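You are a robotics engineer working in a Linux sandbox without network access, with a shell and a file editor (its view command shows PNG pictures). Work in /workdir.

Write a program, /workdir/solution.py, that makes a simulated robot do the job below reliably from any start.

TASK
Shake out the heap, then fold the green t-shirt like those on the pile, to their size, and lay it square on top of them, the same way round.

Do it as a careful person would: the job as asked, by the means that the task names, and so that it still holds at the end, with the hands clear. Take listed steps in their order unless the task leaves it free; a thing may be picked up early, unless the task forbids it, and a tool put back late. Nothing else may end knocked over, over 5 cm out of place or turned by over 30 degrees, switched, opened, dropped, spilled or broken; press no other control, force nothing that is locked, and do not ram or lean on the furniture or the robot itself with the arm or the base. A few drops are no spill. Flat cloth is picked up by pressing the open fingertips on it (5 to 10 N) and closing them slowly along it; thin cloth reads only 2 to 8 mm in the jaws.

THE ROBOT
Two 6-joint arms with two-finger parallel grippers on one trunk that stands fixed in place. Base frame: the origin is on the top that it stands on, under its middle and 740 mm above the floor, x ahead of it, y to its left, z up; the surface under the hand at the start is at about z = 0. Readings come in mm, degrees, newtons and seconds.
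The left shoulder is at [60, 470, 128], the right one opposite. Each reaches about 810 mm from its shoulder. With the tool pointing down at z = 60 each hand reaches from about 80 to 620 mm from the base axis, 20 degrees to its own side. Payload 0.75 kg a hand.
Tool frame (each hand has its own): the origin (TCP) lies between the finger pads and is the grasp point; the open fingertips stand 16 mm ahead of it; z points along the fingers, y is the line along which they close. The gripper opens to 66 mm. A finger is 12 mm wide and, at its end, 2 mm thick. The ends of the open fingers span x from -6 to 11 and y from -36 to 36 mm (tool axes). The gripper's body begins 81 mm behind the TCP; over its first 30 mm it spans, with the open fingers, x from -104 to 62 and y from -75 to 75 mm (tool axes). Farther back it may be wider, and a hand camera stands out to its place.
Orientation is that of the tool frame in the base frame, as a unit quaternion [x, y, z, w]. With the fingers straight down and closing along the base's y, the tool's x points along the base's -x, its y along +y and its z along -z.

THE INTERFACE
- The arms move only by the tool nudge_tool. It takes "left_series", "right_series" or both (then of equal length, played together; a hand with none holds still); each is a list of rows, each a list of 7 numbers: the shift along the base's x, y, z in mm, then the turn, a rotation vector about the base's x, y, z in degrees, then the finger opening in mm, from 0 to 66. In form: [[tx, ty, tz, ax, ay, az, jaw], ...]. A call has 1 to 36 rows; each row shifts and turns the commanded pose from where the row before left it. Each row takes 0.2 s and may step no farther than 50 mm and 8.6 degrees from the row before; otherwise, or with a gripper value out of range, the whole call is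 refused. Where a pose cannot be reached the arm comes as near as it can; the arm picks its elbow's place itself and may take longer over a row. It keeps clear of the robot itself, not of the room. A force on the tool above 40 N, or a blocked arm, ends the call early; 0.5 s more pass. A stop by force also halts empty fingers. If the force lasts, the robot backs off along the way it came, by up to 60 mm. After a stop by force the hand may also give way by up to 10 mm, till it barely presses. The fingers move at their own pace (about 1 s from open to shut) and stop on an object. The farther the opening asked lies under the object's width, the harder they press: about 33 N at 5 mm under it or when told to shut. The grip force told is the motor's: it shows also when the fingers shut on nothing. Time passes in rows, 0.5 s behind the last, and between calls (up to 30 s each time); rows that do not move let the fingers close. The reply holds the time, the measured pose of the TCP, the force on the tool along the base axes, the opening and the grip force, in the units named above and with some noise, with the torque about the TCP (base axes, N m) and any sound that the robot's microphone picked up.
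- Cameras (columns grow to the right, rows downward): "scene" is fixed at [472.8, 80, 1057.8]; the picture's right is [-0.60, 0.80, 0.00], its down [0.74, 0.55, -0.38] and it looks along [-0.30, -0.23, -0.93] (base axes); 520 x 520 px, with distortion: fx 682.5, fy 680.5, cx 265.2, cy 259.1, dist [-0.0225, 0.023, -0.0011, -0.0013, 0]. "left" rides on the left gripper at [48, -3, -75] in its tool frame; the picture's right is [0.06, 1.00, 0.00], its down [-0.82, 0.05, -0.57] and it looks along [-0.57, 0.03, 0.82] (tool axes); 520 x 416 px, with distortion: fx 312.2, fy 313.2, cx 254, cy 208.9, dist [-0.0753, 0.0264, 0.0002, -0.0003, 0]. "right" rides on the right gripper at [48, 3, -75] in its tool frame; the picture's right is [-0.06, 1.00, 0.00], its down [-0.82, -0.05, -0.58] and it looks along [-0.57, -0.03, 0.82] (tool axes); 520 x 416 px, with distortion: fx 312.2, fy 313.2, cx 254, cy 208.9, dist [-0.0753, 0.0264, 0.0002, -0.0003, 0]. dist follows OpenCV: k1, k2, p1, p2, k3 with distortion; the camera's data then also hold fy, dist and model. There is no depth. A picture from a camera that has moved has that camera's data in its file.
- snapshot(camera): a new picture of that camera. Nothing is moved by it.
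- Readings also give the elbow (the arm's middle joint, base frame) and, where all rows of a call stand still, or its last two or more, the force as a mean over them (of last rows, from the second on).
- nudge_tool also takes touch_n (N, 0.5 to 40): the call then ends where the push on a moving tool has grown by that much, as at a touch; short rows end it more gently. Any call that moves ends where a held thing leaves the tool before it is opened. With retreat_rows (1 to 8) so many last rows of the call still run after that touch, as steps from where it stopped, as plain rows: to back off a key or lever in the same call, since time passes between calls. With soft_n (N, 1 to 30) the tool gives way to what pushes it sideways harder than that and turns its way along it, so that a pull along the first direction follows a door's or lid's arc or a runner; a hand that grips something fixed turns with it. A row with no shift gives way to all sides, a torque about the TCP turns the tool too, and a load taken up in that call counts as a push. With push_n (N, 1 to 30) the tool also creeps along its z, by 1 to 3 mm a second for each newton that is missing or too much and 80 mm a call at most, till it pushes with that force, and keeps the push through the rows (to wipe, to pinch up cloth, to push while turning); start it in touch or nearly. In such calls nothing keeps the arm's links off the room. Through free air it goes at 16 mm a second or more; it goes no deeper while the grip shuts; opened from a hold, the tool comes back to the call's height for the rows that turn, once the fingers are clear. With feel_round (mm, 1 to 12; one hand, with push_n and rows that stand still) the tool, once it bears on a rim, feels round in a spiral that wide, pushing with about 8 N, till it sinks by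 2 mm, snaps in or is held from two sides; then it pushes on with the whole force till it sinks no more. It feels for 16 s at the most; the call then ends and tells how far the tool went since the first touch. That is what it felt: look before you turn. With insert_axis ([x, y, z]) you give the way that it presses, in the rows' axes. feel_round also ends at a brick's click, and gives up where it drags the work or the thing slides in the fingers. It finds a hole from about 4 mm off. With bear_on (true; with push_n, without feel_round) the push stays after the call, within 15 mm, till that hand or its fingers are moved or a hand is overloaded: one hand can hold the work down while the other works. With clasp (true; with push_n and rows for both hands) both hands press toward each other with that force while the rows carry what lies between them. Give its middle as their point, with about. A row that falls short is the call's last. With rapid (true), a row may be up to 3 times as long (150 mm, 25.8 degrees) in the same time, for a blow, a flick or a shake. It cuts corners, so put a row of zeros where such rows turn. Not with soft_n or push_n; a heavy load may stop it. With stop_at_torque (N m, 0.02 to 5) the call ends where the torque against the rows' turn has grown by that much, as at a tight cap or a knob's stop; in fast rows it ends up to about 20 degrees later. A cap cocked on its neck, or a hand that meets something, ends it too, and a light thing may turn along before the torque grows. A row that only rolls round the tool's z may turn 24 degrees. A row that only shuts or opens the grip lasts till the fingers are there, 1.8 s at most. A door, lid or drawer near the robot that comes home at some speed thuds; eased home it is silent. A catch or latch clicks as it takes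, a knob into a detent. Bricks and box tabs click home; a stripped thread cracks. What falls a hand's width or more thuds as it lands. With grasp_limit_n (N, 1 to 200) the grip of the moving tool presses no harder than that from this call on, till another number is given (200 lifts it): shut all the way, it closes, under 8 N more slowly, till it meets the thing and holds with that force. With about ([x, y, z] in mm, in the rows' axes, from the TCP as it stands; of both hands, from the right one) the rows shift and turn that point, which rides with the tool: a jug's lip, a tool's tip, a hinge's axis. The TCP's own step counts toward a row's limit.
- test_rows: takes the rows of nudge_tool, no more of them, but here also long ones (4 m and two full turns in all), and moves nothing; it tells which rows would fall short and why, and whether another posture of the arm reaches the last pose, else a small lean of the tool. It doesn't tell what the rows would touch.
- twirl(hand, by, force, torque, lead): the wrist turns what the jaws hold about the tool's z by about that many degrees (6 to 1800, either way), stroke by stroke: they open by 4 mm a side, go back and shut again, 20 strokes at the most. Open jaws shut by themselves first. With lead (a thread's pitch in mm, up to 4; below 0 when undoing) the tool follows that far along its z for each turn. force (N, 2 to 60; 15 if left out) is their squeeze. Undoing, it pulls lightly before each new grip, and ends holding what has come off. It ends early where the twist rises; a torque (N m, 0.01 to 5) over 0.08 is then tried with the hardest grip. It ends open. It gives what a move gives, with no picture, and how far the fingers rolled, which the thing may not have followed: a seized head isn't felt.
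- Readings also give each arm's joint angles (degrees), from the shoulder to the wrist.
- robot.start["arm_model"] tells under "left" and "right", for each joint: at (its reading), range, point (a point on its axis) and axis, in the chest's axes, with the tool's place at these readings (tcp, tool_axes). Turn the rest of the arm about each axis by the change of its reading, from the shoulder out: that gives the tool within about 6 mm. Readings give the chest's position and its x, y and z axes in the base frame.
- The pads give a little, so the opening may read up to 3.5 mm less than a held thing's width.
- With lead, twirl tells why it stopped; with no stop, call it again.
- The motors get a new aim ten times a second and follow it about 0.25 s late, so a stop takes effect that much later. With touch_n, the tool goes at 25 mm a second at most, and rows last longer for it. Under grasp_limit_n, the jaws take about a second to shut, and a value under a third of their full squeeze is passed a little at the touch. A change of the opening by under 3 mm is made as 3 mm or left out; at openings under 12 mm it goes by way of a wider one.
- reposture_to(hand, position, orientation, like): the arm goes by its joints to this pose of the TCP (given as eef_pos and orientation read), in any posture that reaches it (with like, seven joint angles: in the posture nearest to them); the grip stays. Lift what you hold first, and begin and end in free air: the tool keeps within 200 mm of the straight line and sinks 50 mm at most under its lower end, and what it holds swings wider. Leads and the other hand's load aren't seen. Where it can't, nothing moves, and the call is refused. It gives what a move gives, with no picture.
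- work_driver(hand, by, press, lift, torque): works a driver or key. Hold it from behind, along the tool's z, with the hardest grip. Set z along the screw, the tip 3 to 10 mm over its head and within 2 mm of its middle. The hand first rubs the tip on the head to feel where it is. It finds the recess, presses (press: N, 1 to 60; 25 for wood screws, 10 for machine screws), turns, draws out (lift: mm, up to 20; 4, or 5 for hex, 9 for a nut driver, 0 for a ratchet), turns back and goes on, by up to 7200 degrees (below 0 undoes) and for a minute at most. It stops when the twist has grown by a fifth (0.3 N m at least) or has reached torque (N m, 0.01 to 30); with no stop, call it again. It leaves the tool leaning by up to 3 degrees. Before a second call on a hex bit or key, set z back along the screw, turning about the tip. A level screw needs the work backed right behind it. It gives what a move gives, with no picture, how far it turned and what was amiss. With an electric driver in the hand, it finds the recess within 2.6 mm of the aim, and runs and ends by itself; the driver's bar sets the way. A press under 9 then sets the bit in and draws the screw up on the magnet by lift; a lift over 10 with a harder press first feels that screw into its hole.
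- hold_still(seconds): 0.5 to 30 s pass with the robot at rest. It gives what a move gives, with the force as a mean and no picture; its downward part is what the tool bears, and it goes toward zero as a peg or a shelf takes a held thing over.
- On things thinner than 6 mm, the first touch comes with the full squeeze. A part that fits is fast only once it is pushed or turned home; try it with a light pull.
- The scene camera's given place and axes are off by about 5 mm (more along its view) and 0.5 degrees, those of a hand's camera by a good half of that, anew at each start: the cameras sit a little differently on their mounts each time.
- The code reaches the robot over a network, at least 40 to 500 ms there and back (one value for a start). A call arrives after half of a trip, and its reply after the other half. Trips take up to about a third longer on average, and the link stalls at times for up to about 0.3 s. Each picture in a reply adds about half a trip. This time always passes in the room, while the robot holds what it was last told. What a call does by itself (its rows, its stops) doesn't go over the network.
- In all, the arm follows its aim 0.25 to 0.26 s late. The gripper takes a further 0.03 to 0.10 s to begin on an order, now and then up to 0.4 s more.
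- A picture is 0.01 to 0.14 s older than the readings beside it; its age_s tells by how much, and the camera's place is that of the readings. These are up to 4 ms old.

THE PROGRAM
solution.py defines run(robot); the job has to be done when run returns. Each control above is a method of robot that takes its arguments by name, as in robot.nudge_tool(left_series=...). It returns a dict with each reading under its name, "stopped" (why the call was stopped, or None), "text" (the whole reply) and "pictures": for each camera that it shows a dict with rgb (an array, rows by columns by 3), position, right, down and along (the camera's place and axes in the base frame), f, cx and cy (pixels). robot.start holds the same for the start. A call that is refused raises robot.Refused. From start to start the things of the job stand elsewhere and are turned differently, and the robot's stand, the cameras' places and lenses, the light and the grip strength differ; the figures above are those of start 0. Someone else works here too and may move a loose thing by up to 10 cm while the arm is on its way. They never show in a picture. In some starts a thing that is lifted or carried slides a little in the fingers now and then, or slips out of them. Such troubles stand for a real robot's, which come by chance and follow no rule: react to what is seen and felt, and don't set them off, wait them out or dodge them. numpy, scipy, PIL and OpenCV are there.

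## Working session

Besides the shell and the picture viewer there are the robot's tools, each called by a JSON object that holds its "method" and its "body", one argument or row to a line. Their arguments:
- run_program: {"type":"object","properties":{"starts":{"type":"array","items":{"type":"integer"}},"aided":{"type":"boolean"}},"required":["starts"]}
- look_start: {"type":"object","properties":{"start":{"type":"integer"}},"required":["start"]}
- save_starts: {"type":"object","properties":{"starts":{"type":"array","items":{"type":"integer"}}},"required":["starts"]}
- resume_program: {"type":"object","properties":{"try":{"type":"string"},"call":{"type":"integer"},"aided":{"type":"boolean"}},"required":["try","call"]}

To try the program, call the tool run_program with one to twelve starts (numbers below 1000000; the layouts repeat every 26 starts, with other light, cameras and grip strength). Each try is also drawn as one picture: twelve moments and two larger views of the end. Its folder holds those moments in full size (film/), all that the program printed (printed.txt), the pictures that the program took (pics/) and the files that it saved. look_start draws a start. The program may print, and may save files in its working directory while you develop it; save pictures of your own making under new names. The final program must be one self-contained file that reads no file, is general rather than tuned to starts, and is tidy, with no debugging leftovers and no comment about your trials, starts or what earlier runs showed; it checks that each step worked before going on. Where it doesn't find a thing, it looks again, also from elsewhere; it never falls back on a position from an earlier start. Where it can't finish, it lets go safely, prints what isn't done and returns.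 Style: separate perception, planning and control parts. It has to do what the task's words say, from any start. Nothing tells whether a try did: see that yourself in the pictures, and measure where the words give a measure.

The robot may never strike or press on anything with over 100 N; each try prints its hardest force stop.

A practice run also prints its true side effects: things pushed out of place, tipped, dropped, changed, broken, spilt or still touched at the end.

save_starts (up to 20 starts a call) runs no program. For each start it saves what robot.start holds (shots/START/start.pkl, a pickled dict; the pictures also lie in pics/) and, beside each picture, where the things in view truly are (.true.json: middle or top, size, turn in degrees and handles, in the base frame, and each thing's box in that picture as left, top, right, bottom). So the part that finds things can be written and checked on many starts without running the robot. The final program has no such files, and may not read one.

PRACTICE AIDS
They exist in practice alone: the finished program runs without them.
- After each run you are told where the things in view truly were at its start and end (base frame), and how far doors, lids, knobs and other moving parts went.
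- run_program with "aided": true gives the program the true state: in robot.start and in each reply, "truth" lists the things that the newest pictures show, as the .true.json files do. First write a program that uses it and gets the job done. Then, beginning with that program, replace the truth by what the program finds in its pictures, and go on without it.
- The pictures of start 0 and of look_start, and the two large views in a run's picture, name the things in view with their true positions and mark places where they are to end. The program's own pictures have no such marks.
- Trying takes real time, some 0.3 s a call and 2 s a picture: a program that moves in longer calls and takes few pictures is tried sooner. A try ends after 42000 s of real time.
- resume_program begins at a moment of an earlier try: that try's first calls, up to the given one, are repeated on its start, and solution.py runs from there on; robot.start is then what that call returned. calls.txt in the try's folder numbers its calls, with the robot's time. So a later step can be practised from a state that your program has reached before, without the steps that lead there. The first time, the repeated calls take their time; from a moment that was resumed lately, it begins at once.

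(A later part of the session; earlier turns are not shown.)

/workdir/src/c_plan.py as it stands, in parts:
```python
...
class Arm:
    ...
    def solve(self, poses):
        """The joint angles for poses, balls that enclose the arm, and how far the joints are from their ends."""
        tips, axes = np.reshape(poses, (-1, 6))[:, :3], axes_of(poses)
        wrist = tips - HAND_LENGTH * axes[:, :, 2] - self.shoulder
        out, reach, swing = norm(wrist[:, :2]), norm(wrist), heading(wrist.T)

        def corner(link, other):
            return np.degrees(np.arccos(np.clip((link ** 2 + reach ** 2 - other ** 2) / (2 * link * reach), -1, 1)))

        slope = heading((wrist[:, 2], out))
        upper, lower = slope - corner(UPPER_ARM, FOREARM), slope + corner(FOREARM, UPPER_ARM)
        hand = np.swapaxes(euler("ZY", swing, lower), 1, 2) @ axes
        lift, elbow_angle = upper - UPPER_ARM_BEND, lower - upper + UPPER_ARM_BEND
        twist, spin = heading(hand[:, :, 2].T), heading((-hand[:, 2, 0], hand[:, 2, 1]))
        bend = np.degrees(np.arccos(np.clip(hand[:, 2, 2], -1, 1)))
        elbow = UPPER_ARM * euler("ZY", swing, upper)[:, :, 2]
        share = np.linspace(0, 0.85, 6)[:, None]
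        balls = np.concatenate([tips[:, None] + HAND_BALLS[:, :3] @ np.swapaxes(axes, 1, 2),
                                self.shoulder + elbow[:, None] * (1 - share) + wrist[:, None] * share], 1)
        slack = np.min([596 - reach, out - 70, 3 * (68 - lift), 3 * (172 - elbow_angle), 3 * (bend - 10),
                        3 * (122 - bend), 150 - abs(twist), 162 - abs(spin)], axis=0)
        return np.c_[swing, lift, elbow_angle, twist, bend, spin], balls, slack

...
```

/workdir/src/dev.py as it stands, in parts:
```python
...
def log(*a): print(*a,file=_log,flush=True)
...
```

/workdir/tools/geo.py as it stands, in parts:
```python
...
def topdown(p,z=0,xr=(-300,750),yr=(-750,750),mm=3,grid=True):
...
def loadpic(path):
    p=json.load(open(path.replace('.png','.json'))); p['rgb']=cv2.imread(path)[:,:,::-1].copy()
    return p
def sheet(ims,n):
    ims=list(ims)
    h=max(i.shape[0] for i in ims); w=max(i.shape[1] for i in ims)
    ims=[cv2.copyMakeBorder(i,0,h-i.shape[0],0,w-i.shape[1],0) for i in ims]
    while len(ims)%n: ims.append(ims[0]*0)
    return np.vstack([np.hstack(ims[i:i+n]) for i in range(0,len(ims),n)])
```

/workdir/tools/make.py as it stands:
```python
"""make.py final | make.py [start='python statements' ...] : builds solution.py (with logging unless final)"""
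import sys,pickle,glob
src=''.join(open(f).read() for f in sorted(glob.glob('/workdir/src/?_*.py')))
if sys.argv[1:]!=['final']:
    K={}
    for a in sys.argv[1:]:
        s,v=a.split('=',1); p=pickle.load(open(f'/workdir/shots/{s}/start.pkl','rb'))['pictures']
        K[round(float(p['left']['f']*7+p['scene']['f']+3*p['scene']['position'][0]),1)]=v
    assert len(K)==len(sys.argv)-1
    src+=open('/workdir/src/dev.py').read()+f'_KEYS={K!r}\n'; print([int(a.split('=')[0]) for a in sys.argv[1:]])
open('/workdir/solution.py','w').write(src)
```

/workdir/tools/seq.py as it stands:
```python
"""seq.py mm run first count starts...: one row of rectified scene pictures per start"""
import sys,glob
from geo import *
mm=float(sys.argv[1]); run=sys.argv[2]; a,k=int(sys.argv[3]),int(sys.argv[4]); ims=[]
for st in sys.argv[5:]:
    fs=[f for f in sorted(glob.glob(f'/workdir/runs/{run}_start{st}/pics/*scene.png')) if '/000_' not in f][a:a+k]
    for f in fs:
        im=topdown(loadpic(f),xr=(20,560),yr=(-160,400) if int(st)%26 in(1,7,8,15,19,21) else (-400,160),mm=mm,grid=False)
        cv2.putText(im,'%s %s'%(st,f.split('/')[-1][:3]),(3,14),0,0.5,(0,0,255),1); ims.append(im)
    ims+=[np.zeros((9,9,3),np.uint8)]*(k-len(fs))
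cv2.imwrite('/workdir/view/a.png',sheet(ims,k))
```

```bash
cd /workdir && export OMP_NUM_THREADS=1 && sed -i 's/596 - reach, out - 70, 3 \* (68/596 - reach, (out - 80) \/ 3, 3 * (68/' src/c_plan.py && python3 tools/make.py && python3 tools/fake.py 2 5 15
python3 tools/make.py 3='pass' 4='SIDE_RIDGE=90;CROSS_RIDGE=90;CROSS_INSET=(14,20)' 5='DRAG=50;STACK_LEAN=0' 6='SIDE_LEAN=0.9;STACK_LEAN=0.9;SHAKES=3' 9='SIDE_ARCH=0.55;SHAKES=1' 10='DRAG=50;SIDE_RIDGE=90;CROSS_RIDGE=90;CROSS_INSET=(14,20)' 12='SIDE_JAW=22;SIDE_INSET=14;CROSS_JAW=36' 14='SIDE_JAW=30;SIDE_INSET=6;STACK_JAW=40;STACK_INSET=12' 16='SIDE_ARCH=0.3;SIDE_LEAN=0' 18='SLEEVE_SLACK=10;HEM_SLACK=0' 1='pass' 7='DRAG=40'
```

```text
[]
2 t 140 cpu 12 slack -8 gap 37 plan_stacking ['FAKE slack right -8.0 [ 118. -288.  199.  -90.  -58.  -44.]']
5 t 133 cpu 12 slack -7 gap 36 plan_stacking ['FAKE slack right -7.0 [ 118. -285.  200.  -90.  -58.  -44.]']
15 t 202 cpu 14 slack -4 gap 34 plan_stacking []
[3, 4, 5, 6, 9, 10, 12, 14, 16, 18, 1, 7]
```

{"method": "run_program", "body": {
  "starts": [3,4,5,6,9,10,12,14,16,18,1,7],
  "aided": true
}}

```text
start 3: the program ran to its end; ended at 251 s after 118 calls; force stops 0; side effects: none; picture: runs/013_start3/film.png
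truly, at the start (base frame, mm): green t-shirt middle [308.0, -178.0, 32.0], its own corners (two of the hem, then the upper outer ends) [[387.0, -178.0, 1.0], [315.0, -182.0, 1.0], [265.0, -77.0, 1.0], [358.0, -258.0, 1.0]], the middle of its top edge [226.0, -151.0, 5.0], 21% lying open; folded green t-shirt middle [341.0, 308.0, 39.0], turned 98.0 degrees; folded green t-shirt middle [329.0, 297.0, 18.0], turned 96.0 degrees; pile board middle [336.0, 303.0, 4.0], turned 97.0 degrees
truly, at the end (base frame, mm): green t-shirt middle [271.0, -83.0, 13.0], its own corners (two of the hem, then the upper outer ends) [[86.0, -247.0, 2.0], [382.0, -151.0, 16.0], [353.0, 145.0, 9.0], [322.0, -269.0, 1.0]], the middle of its top edge [246.0, -43.0, 6.0], 38% lying open; folded green t-shirt middle [341.0, 308.0, 39.0], turned 98.0 degrees; folded green t-shirt middle [329.0, 297.0, 18.0], turned 96.0 degrees; pile board middle [336.0, 303.0, 4.0], turned 97.0 degrees
Not done: the shirt could not be spread flat

start 4: the program ran to its end; ended at 123 s after 66 calls; force stops 0; side effects: none; picture: runs/013_start4/film.png
truly, at the start (base frame, mm): green t-shirt middle [176.0, -69.0, 32.0], its own corners (two of the hem, then the upper outer ends) [[249.0, -99.0, 1.0], [181.0, -75.0, 1.0], [175.0, 42.0, 1.0], [192.0, -162.0, 1.0]], the middle of its top edge [111.0, -11.0, 5.0], 20% lying open; folded green t-shirt middle [312.0, 275.0, 39.0], turned 109.0 degrees; folded green t-shirt middle [303.0, 267.0, 18.0], turned 106.0 degrees; pile board middle [308.0, 269.0, 4.0], turned 107.0 degrees
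truly, at the end (base frame, mm): green t-shirt middle [221.0, -77.0, 9.0], its own corners (two of the hem, then the upper outer ends) [[154.0, -229.0, 2.0], [159.0, 73.0, 2.0], [309.0, 138.0, 13.0], [310.0, -278.0, 15.0]], the middle of its top edge [183.0, -69.0, 12.0], 52% lying open; folded green t-shirt middle [312.0, 275.0, 39.0], turned 109.0 degrees; folded green t-shirt middle [303.0, 267.0, 18.0], turned 106.0 degrees; pile board middle [308.0, 269.0, 4.0], turned 107.0 degrees
Not done: the shirt could not be spread flat

start 5: the program ran to its end; ended at 246 s after 127 calls; force stops 0; side effects: none; picture: runs/013_start5/film.png
truly, at the start (base frame, mm): green t-shirt middle [268.0, -141.0, 32.0], its own corners (two of the hem, then the upper outer ends) [[340.0, -175.0, 1.0], [272.0, -148.0, 1.0], [271.0, -31.0, 1.0], [279.0, -235.0, 1.0]], the middle of its top edge [205.0, -82.0, 5.0], 20% lying open; folded green t-shirt middle [319.0, 275.0, 39.0], turned 80.0 degrees; folded green t-shirt middle [309.0, 278.0, 18.0], turned 77.0 degrees; pile board middle [313.0, 271.0, 4.0], turned 78.0 degrees
truly, at the end (base frame, mm): green t-shirt middle [269.0, -64.0, 13.0], its own corners (two of the hem, then the upper outer ends) [[191.0, 20.0, 12.0], [141.0, -180.0, 9.0], [82.0, 21.0, 19.0], [495.0, 14.0, 12.0]], the middle of its top edge [288.0, -105.0, 16.0], 39% lying open; folded green t-shirt middle [319.0, 275.0, 39.0], turned 80.0 degrees; folded green t-shirt middle [309.0, 278.0, 18.0], turned 77.0 degrees; pile board middle [313.0, 271.0, 4.0], turned 78.0 degrees
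Not done: the shirt could not be spread flat

start 6: the program ran to its end; ended at 236 s after 111 calls; force stops 0; side effects: none; picture: runs/013_start6/film.png
truly, at the start (base frame, mm): green t-shirt middle [230.0, -170.0, 32.0], its own corners (two of the hem, then the upper outer ends) [[309.0, -176.0, 1.0], [237.0, -175.0, 1.0], [195.0, -66.0, 1.0], [274.0, -254.0, 1.0]], the middle of its top edge [150.0, -136.0, 5.0], 21% lying open; folded green t-shirt middle [288.0, 268.0, 39.0], turned 112.0 degrees; folded green t-shirt middle [280.0, 257.0, 18.0], turned 109.0 degrees; pile board middle [285.0, 261.0, 4.0], turned 110.0 degrees
truly, at the end (base frame, mm): green t-shirt middle [265.0, 89.0, 29.0], its own corners (two of the hem, then the upper outer ends) [[176.0, 107.0, 7.0], [234.0, 115.0, 17.0], [271.0, 152.0, 30.0], [225.0, 88.0, 14.0]], the middle of its top edge [332.0, 93.0, 2.0], 21% lying open; folded green t-shirt middle [288.0, 268.0, 39.0], turned 112.0 degrees; folded green t-shirt middle [280.0, 257.0, 18.0], turned 109.0 degrees; pile board middle [285.0, 261.0, 4.0], turned 110.0 degrees
Not done: the shirt could not be spread flat

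start 9: the program ran to its end; ended at 265 s after 127 calls; force stops 0; side effects: none; picture: runs/013_start9/film.png
truly, at the start (base frame, mm): green t-shirt middle [86.0, -184.0, 32.0], its own corners (two of the hem, then the upper outer ends) [[165.0, -178.0, 1.0], [92.0, -187.0, 1.0], [34.0, -86.0, 1.0], [142.0, -260.0, 1.0]], the middle of its top edge [1.0, -163.0, 5.0], 20% lying open; folded green t-shirt middle [329.0, 292.0, 39.0], turned 85.0 degrees; folded green t-shirt middle [318.0, 290.0, 18.0], turned 82.0 degrees; pile board middle [323.0, 288.0, 4.0], turned 83.0 degrees
truly, at the end (base frame, mm): green t-shirt middle [227.0, -83.0, 11.0], its own corners (two of the hem, then the upper outer ends) [[51.0, -256.0, 2.0], [75.0, 63.0, 2.0], [333.0, 129.0, 18.0], [329.0, -275.0, 8.0]], the middle of its top edge [215.0, -68.0, 4.0], 61% lying open; folded green t-shirt middle [329.0, 292.0, 39.0], turned 85.0 degrees; folded green t-shirt middle [318.0, 290.0, 18.0], turned 82.0 degrees; pile board middle [323.0, 288.0, 4.0], turned 83.0 degrees
Not done: the shirt could not be spread flat

start 10: the program ran to its end; ended at 225 s after 111 calls; force stops 0; side effects: none; picture: runs/013_start10/film.png
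truly, at the start (base frame, mm): green t-shirt middle [233.0, -76.0, 32.0], its own corners (two of the hem, then the upper outer ends) [[312.0, -89.0, 1.0], [239.0, -81.0, 1.0], [207.0, 31.0, 1.0], [270.0, -163.0, 1.0]], the middle of its top edge [157.0, -36.0, 5.0], 20% lying open; folded green t-shirt middle [346.0, 314.0, 39.0], turned 88.0 degrees; folded green t-shirt middle [334.0, 309.0, 18.0], turned 85.0 degrees; pile board middle [341.0, 309.0, 4.0], turned 87.0 degrees
truly, at the end (base frame, mm): green t-shirt middle [209.0, -48.0, 10.0], its own corners (two of the hem, then the upper outer ends) [[322.0, -296.0, 5.0], [88.0, -74.0, 14.0], [328.0, 163.0, 1.0], [77.0, -159.0, 7.0]], the middle of its top edge [133.0, 83.0, 2.0], 52% lying open; folded green t-shirt middle [346.0, 314.0, 39.0], turned 88.0 degrees; folded green t-shirt middle [334.0, 309.0, 18.0], turned 85.0 degrees; pile board middle [341.0, 309.0, 4.0], turned 87.0 degrees
Not done: the shirt could not be spread flat

start 12: the program ran to its end; ended at 254 s after 118 calls; force stops 0; side effects: none; picture: runs/013_start12/film.png
truly, at the start (base frame, mm): green t-shirt middle [187.0, -74.0, 32.0], its own corners (two of the hem, then the upper outer ends) [[266.0, -73.0, 1.0], [193.0, -78.0, 1.0], [142.0, 27.0, 1.0], [238.0, -153.0, 1.0]], the middle of its top edge [104.0, -48.0, 5.0], 21% lying open; folded green t-shirt middle [347.0, 259.0, 39.0], turned 83.0 degrees; folded green t-shirt middle [337.0, 263.0, 18.0], turned 80.0 degrees; pile board middle [341.0, 255.0, 4.0], turned 82.0 degrees
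truly, at the end (base frame, mm): green t-shirt middle [310.0, -130.0, 7.0], its own corners (two of the hem, then the upper outer ends) [[107.0, -306.0, 2.0], [127.0, 1.0, 1.0], [374.0, 98.0, 15.0], [412.0, -335.0, 8.0]], the middle of its top edge [437.0, -103.0, 19.0], 77% lying open; folded green t-shirt middle [347.0, 259.0, 39.0], turned 83.0 degrees; folded green t-shirt middle [337.0, 263.0, 18.0], turned 80.0 degrees; pile board middle [341.0, 255.0, 4.0], turned 82.0 degrees
Not done: the shirt could not be spread flat

start 14: the program ran to its end; ended at 235 s after 159 calls; force stops 0; side effects: none; picture: runs/013_start14/film.png
truly, at the start (base frame, mm): green t-shirt middle [297.0, -177.0, 32.0], its own corners (two of the hem, then the upper outer ends) [[371.0, -205.0, 1.0], [302.0, -183.0, 1.0], [292.0, -67.0, 1.0], [316.0, -270.0, 1.0]], the middle of its top edge [230.0, -122.0, 5.0], 21% lying open; folded green t-shirt middle [329.0, 338.0, 39.0], turned 113.0 degrees; folded green t-shirt middle [322.0, 331.0, 18.0], turned 111.0 degrees; pile board middle [326.0, 332.0, 4.0], turned 112.0 degrees
truly, at the end (base frame, mm): green t-shirt middle [337.0, -94.0, 11.0], its own corners (two of the hem, then the upper outer ends) [[331.0, -287.0, 2.0], [173.0, -35.0, 1.0], [387.0, 154.0, 13.0], [334.0, -247.0, 24.0]], the middle of its top edge [399.0, -49.0, 8.0], 51% lying open; folded green t-shirt middle [329.0, 338.0, 39.0], turned 113.0 degrees; folded green t-shirt middle [322.0, 331.0, 18.0], turned 111.0 degrees; pile board middle [326.0, 332.0, 4.0], turned 112.0 degrees
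Not done: the shirt could not be spread flat

start 16: the program ran to its end; ended at 256 s after 122 calls; force stops 0; side effects: none; picture: runs/013_start16/film.png
truly, at the start (base frame, mm): green t-shirt middle [183.0, -42.0, 32.0], its own corners (two of the hem, then the upper outer ends) [[262.0, -52.0, 1.0], [189.0, -47.0, 1.0], [152.0, 63.0, 1.0], [224.0, -128.0, 1.0]], the middle of its top edge [105.0, -5.0, 5.0], 21% lying open; folded green t-shirt middle [322.0, 291.0, 39.0], turned 105.0 degrees; folded green t-shirt middle [312.0, 280.0, 18.0], turned 102.0 degrees; pile board middle [318.0, 285.0, 4.0], turned 103.0 degrees
truly, at the end (base frame, mm): green t-shirt middle [226.0, -99.0, 10.0], its own corners (two of the hem, then the upper outer ends) [[49.0, -278.0, 2.0], [118.0, 35.0, 1.0], [339.0, 132.0, 20.0], [299.0, -282.0, 27.0]], the middle of its top edge [258.0, -85.0, 33.0], 62% lying open; folded green t-shirt middle [322.0, 291.0, 39.0], turned 105.0 degrees; folded green t-shirt middle [312.0, 280.0, 18.0], turned 102.0 degrees; pile board middle [318.0, 285.0, 4.0], turned 103.0 degrees
Not done: the shirt could not be spread flat

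start 18: the program ran to its end; ended at 233 s after 111 calls; force stops 0; side effects: none; picture: runs/013_start18/film.png
truly, at the start (base frame, mm): green t-shirt middle [220.0, -56.0, 32.0], its own corners (two of the hem, then the upper outer ends) [[296.0, -80.0, 1.0], [225.0, -62.0, 1.0], [209.0, 54.0, 1.0], [244.0, -147.0, 1.0]], the middle of its top edge [150.0, -5.0, 5.0], 21% lying open; folded green t-shirt middle [316.0, 279.0, 39.0], turned 106.0 degrees; folded green t-shirt middle [307.0, 270.0, 18.0], turned 103.0 degrees; pile board middle [312.0, 273.0, 4.0], turned 105.0 degrees
truly, at the end (base frame, mm): green t-shirt middle [229.0, -77.0, 14.0], its own corners (two of the hem, then the upper outer ends) [[343.0, -281.0, 5.0], [123.0, -111.0, 3.0], [337.0, 154.0, 7.0], [119.0, -222.0, 15.0]], the middle of its top edge [251.0, -40.0, 35.0], 34% lying open; folded green t-shirt middle [316.0, 279.0, 39.0], turned 106.0 degrees; folded green t-shirt middle [307.0, 270.0, 18.0], turned 103.0 degrees; pile board middle [312.0, 273.0, 4.0], turned 105.0 degrees
Not done: the shirt could not be spread flat

start 1: the program ran to its end; ended at 246 s after 115 calls; force stops 0; side effects: none; picture: runs/013_start1/film.png
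truly, at the start (base frame, mm): green t-shirt middle [160.0, 97.0, 32.0], its own corners (two of the hem, then the upper outer ends) [[81.0, 105.0, 1.0], [154.0, 101.0, 1.0], [193.0, -8.0, 1.0], [118.0, 181.0, 1.0]], the middle of its top edge [239.0, 61.0, 5.0], 21% lying open; advent wreath leaflet middle [307.0, -836.0, 93.0], turned -88.0 degrees; folded green t-shirt middle [80.0, -240.0, 39.0], turned -100.0 degrees; folded green t-shirt middle [90.0, -241.0, 18.0], turned -103.0 degrees; pile board middle [86.0, -236.0, 4.0], turned -101.0 degrees
truly, at the end (base frame, mm): green t-shirt middle [225.0, 82.0, 11.0], its own corners (two of the hem, then the upper outer ends) [[154.0, -40.0, 2.0], [162.0, 258.0, 7.0], [305.0, 266.0, 3.0], [343.0, -144.0, 12.0]], the middle of its top edge [187.0, 61.0, 18.0], 48% lying open; folded green t-shirt middle [80.0, -242.0, 39.0], turned -100.0 degrees; folded green t-shirt middle [89.0, -242.0, 18.0], turned -103.0 degrees; pile board middle [86.0, -238.0, 4.0], turned -101.0 degrees; advent wreath leaflet middle [307.0, -836.0, 93.0], turned -88.0 degrees
Not done: the shirt could not be spread flat

start 7: the program ran to its end; ended at 255 s after 116 calls; force stops 0; side effects: none; picture: runs/013_start7/film.png
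truly, at the start (base frame, mm): green t-shirt middle [193.0, 193.0, 32.0], its own corners (two of the hem, then the upper outer ends) [[126.0, 152.0, 1.0], [186.0, 193.0, 1.0], [284.0, 130.0, 1.0], [109.0, 235.0, 1.0]], the middle of its top edge [278.0, 213.0, 5.0], 20% lying open; folded green t-shirt middle [202.0, -261.0, 39.0], turned -96.0 degrees; folded green t-shirt middle [212.0, -261.0, 18.0], turned -98.0 degrees; pile board middle [208.0, -257.0, 4.0], turned -97.0 degrees; advent wreath leaflet middle [470.0, -788.0, 93.0], turned -83.0 degrees
truly, at the end (base frame, mm): green t-shirt middle [317.0, 85.0, 8.0], its own corners (two of the hem, then the upper outer ends) [[506.0, 215.0, 2.0], [195.0, 122.0, 2.0], [81.0, -15.0, 7.0], [541.0, 36.0, 5.0]], the middle of its top edge [295.0, 117.0, 6.0], 54% lying open; folded green t-shirt middle [200.0, -263.0, 39.0], turned -96.0 degrees; folded green t-shirt middle [210.0, -263.0, 18.0], turned -98.0 degrees; pile board middle [206.0, -259.0, 4.0], turned -97.0 degrees; advent wreath leaflet middle [470.0, -788.0, 93.0], turned -83.0 degrees
Not done: the shirt could not be spread flat
```

```bash
cd /workdir && for s in 3 4 12; do echo == $s; grep -v 'tee own\|^settle\|plan cost' runs/013_start$s/log.txt | cut -c1-170 | head -34; done; for s in 3 4 5 6 9 10 12 14 16 18 1 7; do grep -h '^PILE' runs/013_start$s/log.txt; done; cd tools && python3 seq.py 3 013 2 7 3 4 5 6 9 10 12
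```

```text
== 3
VARIANT pass
PILE #6 ([335, 306], -172.9, [216, 176], 'star', [24, 2]) true ([341, 308], -172.0)
LOOK #8 centre [308, -179] area 27352 print 0 star None scene error [0, 0]
  lie [474, -333, 115, 270, 0] 0.39 flat [101, -185, 1] 0.20
PLAN_SHAKE_OUT [[268, -66], [372, -282]] ([65, -60], 0.0, 0)
  register #11 [266, -82, 54] [-5, -9, 0] agree 0.76 cpu 0.0
  register #12 [364, -269, 59] [0, 3, -1] agree 0.72 cpu 0.0
pinch #16 t35.9 w361 | l [272,-81,1] c[274,-80,1,-96,0,11] F[-3,8,10] w3.8 | r [364,-267,2] c[362,-266,2,-60,0,-11] F[0,-1,9] w1.8
carry #17 t38.9 w480 | l [277,133,378] c[271,138,395,-90,0,22] F[0,0,-3] w3.5 | r [274,-256,384] c[270,-257,395,-90,0,-22] F[0,-1,-4] w1.8
shake #18 t41.7 w538 | l [277,136,386] c[271,138,395,-90,0,22] F[-5,4,-9] w3.5 | r [268,-257,390] c[270,-257,395,-90,0,-22] F[-3,-3,-7] w1.8
carry #19 t47.3 w669 | l [329,138,6] c[337,136,14,-90,0,11] F[-5,4,2] w3.5 | r [330,-259,8] c[337,-256,14,-60,0,-11] F[-5,-1,1] w1.8
LOOK #23 centre [191, -68] area 74828 print 0 star [259, -58] scene error [-1, -1]
  lie [74, -51, 356, 1, 37] 0.80 flat [150, 193, 289] 0.41
PLAN_OPEN_COLLAR
  register #26 [223, 32, 57] [0, 0, 0] agree 0.81 cpu 0.0
  register #27 [217, -147, 60] [1, 3, 0] agree 0.45 cpu 0.0
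  shut #31 t66.3 w968 | l [226,26,4] c[223,31,16,-93,0,11] F[0,1,9] w2.1 | r [219,-146,3] c[221,-147,16,-93,0,-22] F[-2,-6,10] w0.0
pinch #35 t76.0 w1296 | l [226,26,4] c[222,28,3,-93,0,11] F[0,1,10] w2.1 | r [227,-146,3] c[229,-142,4,-93,0,-22] F[-3,-4,9] w2.1
carry #36 t79.1 w1378 | l [460,11,3] c[462,12,10,-93,12,11] F[-5,6,5] w1.8 | r [442,-167,3] c[450,-167,10,-93,0,-11] F[-6,-5,3] w1.8
LOOK #41 centre [349, -85] area 70868 print 0 star None scene error [-1, 0]
  lie [252, -163, 30, 338, 20] 0.83 flat [499, 67, 227] 0.51
PLAN_SHAKE_OUT [[356, 136], [336, -288]] ([65, -60], 0.0, 0)
  register #44 [368, 122, 51] [0, -8, 0] agree 0.78 cpu 0.0
  register #45 [339, -272, 52] [-4, -7, 0] agree 0.44 cpu 0.0
pinch #49 t98.4 w1598 | l [363,122,1] c[371,128,0,-56,0,11] F[-5,2,10] w3.8 | r [343,-260,4] c[346,-259,4,93,0,11] F[-3,-1,9] w3.1
carry #50 t101.4 w1685 | l [272,136,388] c[270,138,395,-90,0,22] F[-4,5,-5] w3.8 | r [271,-253,385] c[271,-254,395,105,-12,11] F[-1,0,-3] w3.1
shake #51 t104.1 w1745 | l [270,139,386] c[270,138,395,-90,0,22] F[-4,4,-7] w3.8 | r [269,-259,390] c[271,-254,395,105,-12,11] F[-3,-2,-6] w3.1
carry #52 t109.2 w1875 | l [330,136,8] c[337,136,14,-90,0,11] F[-3,3,0] w3.8 | r [327,-259,9] c[337,-256,14,105,0,11] F[-6,-1,0] w3.1
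LOOK #56 centre [221, -96] area 69440 print 0 star None scene error [-2, -4]
  lie [473, -234, 142, 221, 28] 0.79 flat [187, 112, 280] 0.49
PLAN_SHAKE_OUT [[334, 158], [74, -220]] ([295, -250], 90.0, 0)
  register #59 [328, 137, 53] [0, 0, 0] agree 0.97 cpu 0.0
  register #60 [88, -211, 56] [-9, 0, 0] agree 0.94 cpu 0.0
pinch #64 t132.1 w2163 | l [328,137,1] c[329,141,1,-92,0,0] F[1,-1,10] w3.8 | r [99,-205,4] c[102,-206,4,21,0,0] F[-1,2,7] w3.5
== 4
VARIANT SIDE_RIDGE=90;CROSS_RIDGE=90;CROSS_INSET=(14,20)
PILE #6 ([319, 276], -164.7, [210, 174], 'star', [26, 1]) true ([312, 275], -161.0)
LOOK #8 centre [184, -78] area 26896 print 0 star None scene error [0, 0]
  lie [232, 147, 280, 90, 0] 0.39 flat [-22, -84, 1] 0.19
PLAN_SHAKE_OUT [[188, 42], [206, -196]] ([65, -85], 0.0, 0)
  register #11 [184, 27, 58] [9, -4, 0] agree 0.63 cpu 0.0
  register #12 [203, -178, 58] [7, -12, 0] agree 0.50 cpu 0.0
pinch #16 t34.8 w324 | l [169,24,1] c[167,25,2,-115,0,11] F[0,3,9] w3.1 | r [196,-162,6] c[196,-161,7,99,0,22] F[-2,-5,9] w3.6
carry #17 t37.8 w406 | l [268,102,376] c[268,112,395,-90,12,22] F[0,-1,-4] w2.9 | r [270,-276,383] c[268,-278,395,90,12,33] F[0,2,-4] w3.6
shake #18 t40.4 w463 | l [267,111,383] c[268,112,395,-90,12,22] F[-4,5,-6] w2.9 | r [271,-279,389] c[268,-278,395,90,12,33] F[-3,-2,-6] w3.6
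carry #19 t46.0 w574 | l [331,113,7] c[337,111,14,-90,0,22] F[-4,3,2] w2.9 | r [328,-278,12] c[337,-281,14,90,12,44] F[-6,-1,10] w3.4
LOOK #23 centre [209, -88] area 71544 print 912 star [261, -91] scene error [4, -4]
  lie [97, -81, -3, 0, 24] 0.79 flat [99, 151, 303] 0.44
PLAN_OPEN_COLLAR
  register #26 [218, -176, 56] [8, 13, 0] agree 0.26 cpu 0.0
SETBACK in offset : the cloth is not where it was seen
LOOK #30 centre [209, -88] area 71520 print 904 star [261, -91] scene error [4, -4]
  lie [97, -81, -3, 1, 26] 0.79 flat [91, 147, 303] 0.44
PLAN_OPEN_COLLAR
  register #33 [218, -178, 58] [5, 15, 0] agree 0.31 cpu 0.0
SETBACK in offset : the cloth is not where it was seen
LOOK #37 centre [209, -88] area 71524 print 904 star [261, -91] scene error [4, -4]
  lie [96, -81, -1, -1, 26] 0.79 flat [90, 147, 305] 0.44
PLAN_OPEN_COLLAR
  register #40 [227, 0, 55] [4, 21, 0] agree 0.64 cpu 0.0
  register #41 [218, -177, 60] [7, -8, 0] agree 0.34 cpu 0.0
SETBACK in offset : the cloth is not where it was seen
LOOK #45 centre [209, -88] area 71552 print 904 star [261, -91] scene error [4, -4]
  lie [97, -80, -3, 0, 26] 0.79 flat [98, 151, 303] 0.44
PLAN_OPEN_COLLAR
  register #48 [217, -177, 61] [8, 12, 0] agree 0.24 cpu 0.0
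SETBACK in offset : the cloth is not where it was seen
LOOK #52 centre [209, -88] area 71524 print 892 star [261, -91] scene error [4, -4]
  lie [97, -81, -3, 0, 24] 0.79 flat [106, 153, 301] 0.44
== 12
VARIANT SIDE_JAW=22;SIDE_INSET=14;CROSS_JAW=36
PILE #6 ([333, 251], 171.9, [215, 176], 'star', [24, 1]) true ([347, 259], 173.0)
LOOK #8 centre [191, -73] area 27576 print 0 star None scene error [0, 0]
  lie [135, 150, 305, 90, 0] 0.40 flat [-15, -79, 1] 0.20
PLAN_SHAKE_OUT [[148, 40], [258, -174]] ([65, -102], 0.0, 0)
  register #11 [145, 21, 59] [12, 0, 0] agree 0.74 cpu 0.0
  register #12 [247, -160, 58] [1, -1, 0] agree 0.53 cpu 0.0
pinch #15 t30.9 w323 | l [135,17,7] c[135,19,7,-94,0,11] F[-2,1,9] w3.4 | r [247,-153,4] c[247,-154,3,106,0,11] F[2,0,10] w3.1
carry #16 t34.0 w414 | l [268,89,386] c[267,94,395,-90,12,22] F[-3,6,-7] w3.1 | r [275,-296,386] c[270,-297,395,75,12,22] F[0,1,-3] w3.1
shake #17 t36.8 w478 | l [270,90,385] c[267,94,395,-90,12,22] F[-4,6,-8] w3.1 | r [267,-298,390] c[270,-297,395,75,12,22] F[-2,-2,-5] w3.1
carry #18 t42.3 w600 | l [329,92,10] c[337,94,14,-90,0,22] F[-6,4,8] w3.1 | r [330,-297,12] c[337,-298,14,75,24,33] F[-4,0,2] w3.1
LOOK #22 centre [203, -107] area 68492 print 0 star [248, -102] scene error [3, 0]
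  lie [93, -103, 357, -4, 23] 0.74 flat [-59, -62, -11] 0.43
PLAN_SHAKE_OUT [[334, 112], [94, -266]] ([65, -102], 0.0, 0)
  register #25 [325, 96, 52] [4, 4, 0] agree 0.62 cpu 0.0
  register #26 [108, -252, 54] [1, -5, 0] agree 1.00 cpu 0.0
pinch #29 t64.7 w971 | l [323,87,6] c[320,89,5,-116,0,11] F[1,0,9] w3.9 | r [105,-245,4] c[104,-247,5,52,0,-22] F[1,2,10] w4.2
carry #30 t68.2 w1048 | l [271,91,384] c[269,93,395,-90,12,22] F[-3,6,-8] w3.6 | r [270,-295,386] c[270,-296,395,60,24,22] F[-4,0,-4] w3.9
shake #31 t70.9 w1093 | l [270,91,382] c[269,93,395,-90,12,22] F[-2,6,-6] w3.6 | r [271,-294,388] c[270,-296,395,60,24,22] F[-4,-1,-5] w3.9
carry #32 t76.1 w1214 | l [331,96,9] c[337,94,14,-90,0,22] F[-4,4,4] w3.9 | r [330,-299,8] c[337,-298,14,60,24,22] F[-4,1,1] w3.6
LOOK #36 centre [234, -155] area 64064 print 0 star None scene error [4, 0]
  lie [163, -245, 30, 331, -12] 0.73 flat [183, 61, 286] 0.46
PLAN_SHAKE_OUT [[324, 118], [278, -340]] ([65, -102], 0.0, 0)
  register #39 [325, 97, 49] [0, 9, 0] agree 0.77 cpu 0.0
  register #40 [287, -321, 52] [-8, 8, 0] agree 0.64 cpu 0.0
pinch #43 t97.5 w1516 | l [328,86,7] c[327,88,6,-84,0,11] F[-2,3,8] w4.2 | r [293,-327,3] c[293,-329,3,70,0,0] F[0,1,9] w3.1
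carry #44 t100.4 w1590 | l [273,89,384] c[270,92,395,-90,12,22] F[-2,6,-7] w4.2 | r [280,-300,386] c[272,-300,395,75,12,22] F[-1,0,-2] w2.8
shake #45 t103.2 w1660 | l [272,89,387] c[270,92,395,-90,12,22] F[-3,6,-7] w4.2 | r [275,-299,392] c[272,-300,395,75,12,22] F[-3,-3,-5] w2.8
carry #46 t108.8 w1809 | l [329,96,10] c[337,94,14,-90,0,22] F[-4,4,7] w4.2 | r [330,-297,10] c[337,-298,14,75,24,33] F[-4,0,2] w2.8
LOOK #50 centre [215, -125] area 55392 print 0 star [167, -31] scene error [2, 4]
  lie [235, -285, 49, 315, -39] 0.63 flat [18, -125, 4] 0.25
PLAN_SHAKE_OUT [[330, 120], [348, -320]] ([65, -102], 0.0, 0)
  register #53 [327, 101, 51] [4, 0, 0] agree 0.80 cpu 0.0
  register #54 [342, -304, 54] [-1, -1, 0] agree 0.92 cpu 0.0
PILE #6 ([335, 306], -172.9, [216, 176], 'star', [24, 2]) true ([341, 308], -172.0)
PILE #6 ([319, 276], -164.7, [210, 174], 'star', [26, 1]) true ([312, 275], -161.0)
PILE #7 ([319, 274], 170.0, [213, 175], 'star', [25, 1]) true ([319, 275], 170.0)
PILE #6 ([281, 278], -155.6, [216, 176], 'star', [25, 1]) true ([288, 268], -158.0)
PILE #6 ([331, 271], 174.8, [218, 180], 'star', [26, -1]) true ([329, 292], 175.0)
PILE #8 ([370, 284], 176.5, [214, 177], 'star', [27, -1]) true ([346, 314], 178.0)
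PILE #6 ([333, 251], 171.9, [215, 176], 'star', [24, 1]) true ([347, 259], 173.0)
PILE #9 ([342, 341], -158.9, [213, 179], 'star', [25, 1]) true ([329, 338], -157.0)
PILE #6 ([330, 285], -164.2, [214, 175], 'star', [25, 1]) true ([322, 291], -165.0)
PILE #6 ([304, 298], -166.0, [213, 175], 'star', [23, 2]) true ([316, 279], -164.0)
PILE #6 ([95, -254], -7.1, [209, 172], 'star', [22, 1]) true ([80, -240], -10.0)
PILE #6 ([201, -264], -4.2, [209, 172], 'star', [24, 2]) true ([202, -261], -6.0)
```

View /workdir/view/a.png

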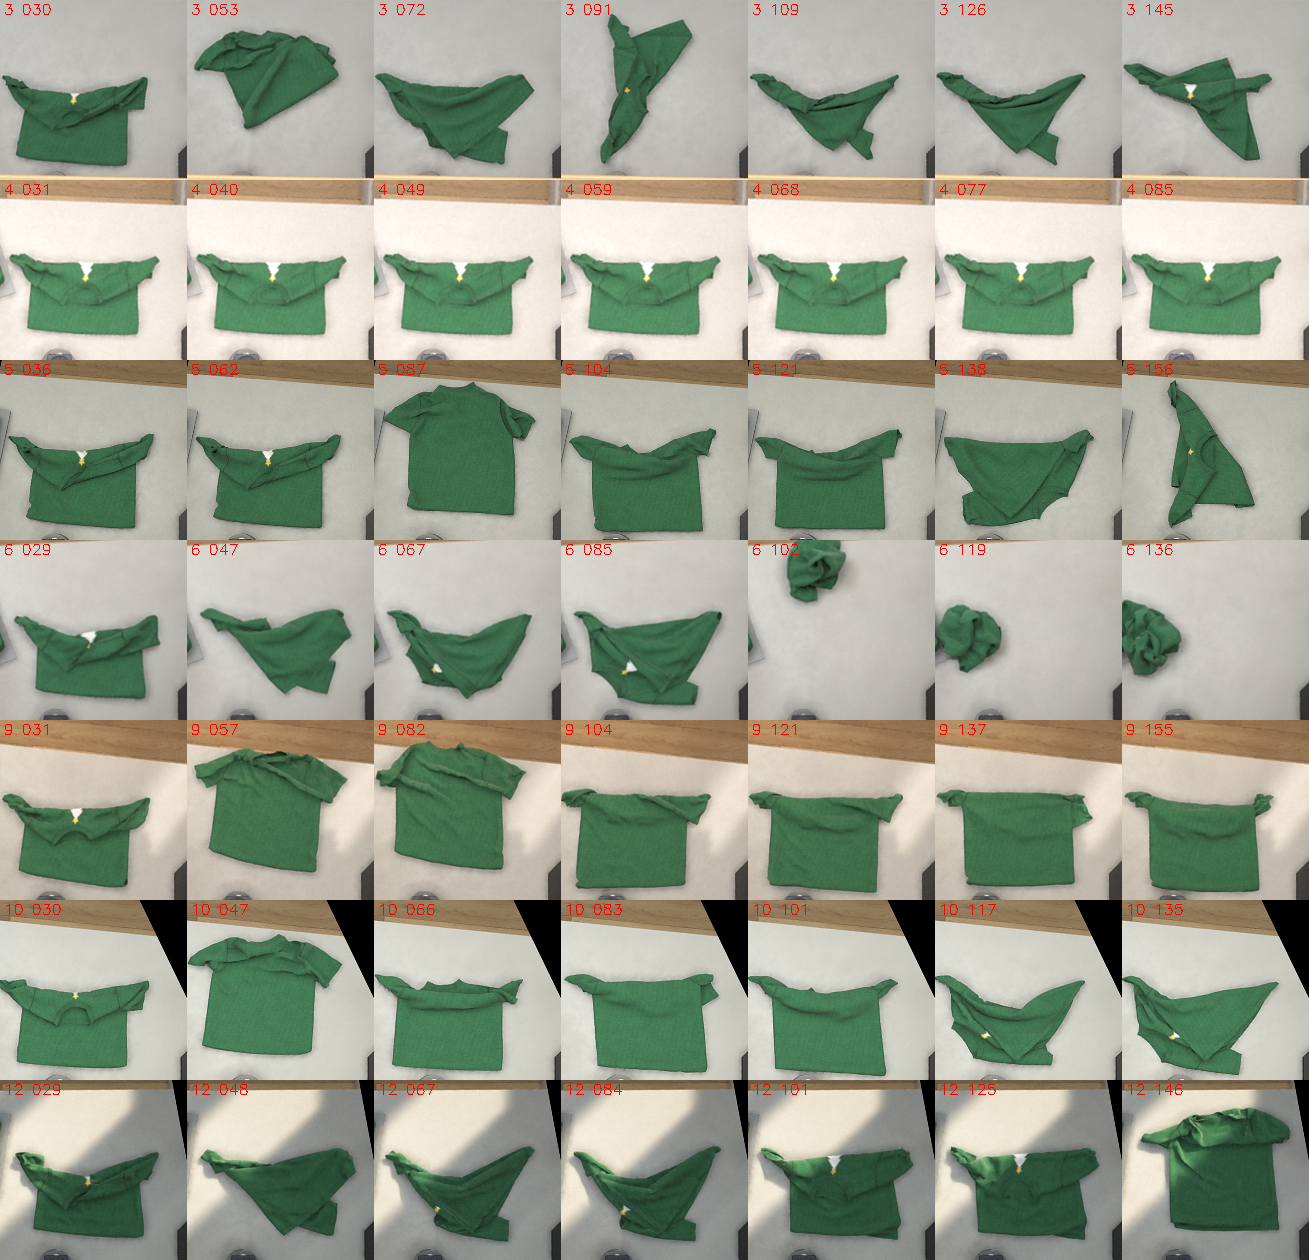

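```bash
cd /workdir && cat > tools/crop.py <<'EOF'
"""crop.py N mm run start:pic ...: rectified pictures of the workplace with a grid"""
import sys,glob
from geo import *
n=int(sys.argv[1]); mm=float(sys.argv[2]); run=sys.argv[3]; ims=[]
for a in sys.argv[4:]:
    st,ks=a.split(':')
    for k in ks.split(','):
        f=sorted(glob.glob(f'/workdir/runs/{run}_start{st}/pics/{int(k):03d}_*.png'))[-1]
        im=topdown(loadpic(f),z=4,xr=(30,540),yr=(-200,340) if int(st)%26 in(1,7,8,15,19,21) else (-350,190),mm=mm)
        cv2.putText(im,'%s %s'%(st,k),(23,28),0,0.5,(0,0,255),1); ims.append(im)
cv2.imwrite('/workdir/view/a.png',sheet(ims,n))
EOF
cd tools && python3 crop.py 3 1.25 013 3:30 4:31 10:30,47 5:62,87 9:31,57 12:29; cd ..; for s in 5 9 10; do echo == $s; grep -A1 'LOOK\|^  lie\|^PLAN\|^pinch\|SETB\|shut' runs/013_start$s/log.txt | grep -v '^--\|plan cost\|register'| cut -c1-175 | sed -n '7,24p'; done
```

```text
== 5
pinch #20 t34.8 w513 | l [267,-41,5] c[270,-40,4,-117,0,11] F[-3,3,8] w3.4 | r [285,-241,-1] c[284,-244,-2,81,0,11] F[2,1,8] w3.8
carry #21 t37.9 w591 | l [270,109,379] c[272,117,395,-90,12,22] F[0,0,-5] w3.1 | r [273,-276,388] c[273,-278,395,75,12,22] F[-3,-1,-6] w3.4
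LOOK #27 centre [195, -92] area 77644 print 648 star [259, -84] scene error [-5, 0]
     tee own [[98, -233, 2], [124, 84, 2], [332, 123, 4], [322, -277, 4]] neck [210, -60, 23] open 0.53 top 41.0 corners [[347, -292], [337, 144], [99, 88], [71, -236]] sides 
  lie [69, -84, 357, 1, 41] 0.82 flat [-56, -87, 360] 0.52
PLAN_OPEN_COLLAR
  shut #35 t68.5 w1160 | l [233,-25,6] c[237,-22,16,-91,0,11] F[-2,4,9] w2.9 | r [227,-169,-4] c[226,-175,16,-91,0,-22] F[-1,-3,10] w0.0
settle #36 t70.4 w1207 | r [230,-174,15] c[231,-174,16,-91,0,-22] F[1,1,2] w30.1
  shut #38 t72.7 w1264 | r [232,-173,8] c[231,-174,16,-91,0,-22] F[1,0,2] w0.0
settle #39 t74.5 w1303 | r [236,-175,16] c[238,-174,16,-91,0,-22] F[0,1,3] w34.0
  shut #41 t76.8 w1357 | r [236,-176,8] c[238,-174,16,-91,0,-22] F[0,0,2] w0.0
SETBACK in pinch : the fingers shut on nothing
LOOK #48 centre [199, -99] area 77764 print 708 star [261, -89] scene error [-9, 7]
     tee own [[98, -233, 2], [125, 84, 2], [328, 124, 3], [317, -281, 5]] neck [203, -61, 22] open 0.54 top 41.0 corners [[344, -292], [340, 139], [100, 88], [71, -235]] sides
  lie [74, -90, 357, 1, 39] 0.82 flat [-54, -86, 359] 0.52
PLAN_OPEN_COLLAR
  shut #56 t99.8 w1688 | r [240,-161,0] c[239,-164,16,88,0,0] F[-1,-1,13] w0.0 | l [231,12,5] c[233,14,16,73,0,-22] F[-2,5,10] w2.2
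settle #57 t101.5 w1747 | r [244,-162,11] c[245,-164,16,88,0,0] F[0,0,3] w30.1
== 9
LOOK #23 centre [195, -82] area 74780 print 0 star [259, -73] scene error [-1, 8]
     tee own [[107, -226, 1], [165, 83, 2], [319, 138, 3], [302, -282, 4]] neck [200, -63, 6] open 0.52 top 36.0 corners [[325, -294], [333, 141], [111, 95], [70, -227]] sides
  lie [76, -62, 354, 2, 40] 0.79 flat [137, 168, 293] 0.43
PLAN_OPEN_COLLAR
  shut #30 t67.1 w1024 | l [227,-22,6] c[227,-20,16,-93,0,11] F[0,3,9] w3.2 | r [221,-157,4] c[219,-160,16,-93,0,-22] F[0,-2,10] w0.0
settle #32 t69.8 w1090 | r [224,-164,10] c[228,-158,16,-93,0,-22] F[-4,-3,1] w30.0
pinch #34 t76.7 w1304 | l [227,-22,6] c[226,-22,6,-93,0,11] F[0,3,9] w3.2 | r [227,-158,5] c[228,-154,7,-93,0,-22] F[-3,-5,11] w3.6
carry #35 t79.7 w1376 | l [462,-52,7] c[470,-51,10,-93,12,11] F[-7,7,6] w2.8 | r [441,-192,4] c[448,-189,10,-93,0,-11] F[-6,-3,6] w3.2
SETBACK in play : a pose was out of reach
     ! left hand out of reach, approached as far as the arm can: row 2 (row 2: the arm is stretched; short by 22.0 mm and 0.0 degrees)
SETBACK in play : a pose was out of reach
LOOK #44 centre [302, -102] area 112700 print 0 star None scene error [-2, 17]
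     tee own [[114, -230, 1], [205, 70, 2], [403, 115, 17], [372, -303, 3]] neck [428, -93, 20] open 0.77 top 39.0 corners [[423, 130], [176, 86], [107, -230], [382, -327]] si
  lie [63, -62, 351, 176, 143] 0.90 flat [80, -77, 355] 0.81
PLAN_SHAKE_OUT [[422, 118], [384, -332]] ([65, -78], 0.0, 0)
  shut #52 t109.1 w1736 | l [413,101,5] c[411,111,10,-122,0,11] F[-1,1,8] w0.0 | r [377,-305,3] c[369,-305,10,-67,0,-11] F[2,-1,9] w1.6
settle #54 t111.8 w1789 | l [405,94,6] c[408,110,10,-122,0,11] F[5,-6,7] w33.6
pinch #56 t118.6 w1920 | l [405,95,6] c[407,109,3,-122,0,11] F[-2,1,9] w3.8 | r [377,-305,3] c[369,-304,4,-67,0,-11] F[0,-2,10] w1.6
== 10
LOOK #24 centre [190, -62] area 80460 print 0 star [274, -64] scene error [-4, -1]
     tee own [[125, -183, 2], [133, 121, 2], [311, 174, 8], [303, -266, 17]] neck [202, -46, 7] open 0.56 top 38.0 corners [[330, -267], [331, 175], [91, 123], [78, -202]] sid
  lie [65, -52, -3, 0, 47] 0.84 flat [-40, -35, 354] 0.56
PLAN_OPEN_COLLAR
pinch #32 t63.6 w991 | l [249,5,9] c[244,6,9,-93,0,11] F[0,1,10] w2.3 | r [242,-139,3] c[243,-137,4,-93,0,-22] F[-2,-5,10] w1.6
carry #33 t66.4 w1046 | l [459,-2,7] c[459,0,10,-93,12,11] F[-2,3,7] w2.3 | r [444,-152,5] c[451,-152,10,-93,0,-22] F[-6,-3,5] w1.6
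LOOK #38 centre [285, -69] area 113920 print 0 star None scene error [-8, 1]
     tee own [[148, -174, 2], [159, 122, 2], [402, 162, 6], [373, -268, 14]] neck [446, -53, 16] open 0.77 top 42.0 corners [[380, -293], [402, 162], [139, 127], [118, -196]] 
  lie [56, -48, 356, 180, 157] 0.90 flat [72, -46, 355] 0.81
PLAN_SHAKE_OUT [[380, 156], [374, -302]] ([65, -61], 0.0, 0)
pinch #45 t88.1 w1351 | l [391,138,2] c[387,139,2,-71,0,0] F[3,-2,9] w3.9 | r [378,-273,3] c[376,-273,3,99,0,11] F[1,1,9] w3.7
carry #46 t90.7 w1420 | l [274,135,388] c[270,136,395,-90,0,22] F[-4,5,-6] w3.7 | r [272,-254,387] c[272,-255,395,90,0,11] F[-3,-4,-6] w3.2
LOOK #52 centre [195, -64] area 85096 print 0 star None scene error [-9, -1]
     tee own [[112, -202, 1], [126, 115, 2], [343, 154, 1], [324, -258, 20]] neck [320, -38, 2] open 0.59 top 45.0 corners [[336, -271], [348, 171], [80, 118], [64, -207]] sid
  lie [64, -56, 357, -1, 48] 0.87 flat [202, 141, 274] 0.61
PLAN_SHAKE_OUT [[342, 158], [260, -258]] ([65, -61], 0.0, 0)
pinch #59 t120.0 w1919 | l [335,141,1] c[333,140,1,-116,0,0] F[-1,1,8] w3.9 | r [282,-235,2] c[281,-235,2,49,0,0] F[2,0,9] w3.5
carry #60 t123.0 w1992 | l [272,134,386] c[270,135,395,-90,0,22] F[-3,4,-7] w3.9 | r [273,-251,384] c[271,-253,395,105,-12,11] F[0,0,-4] w2.8
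```

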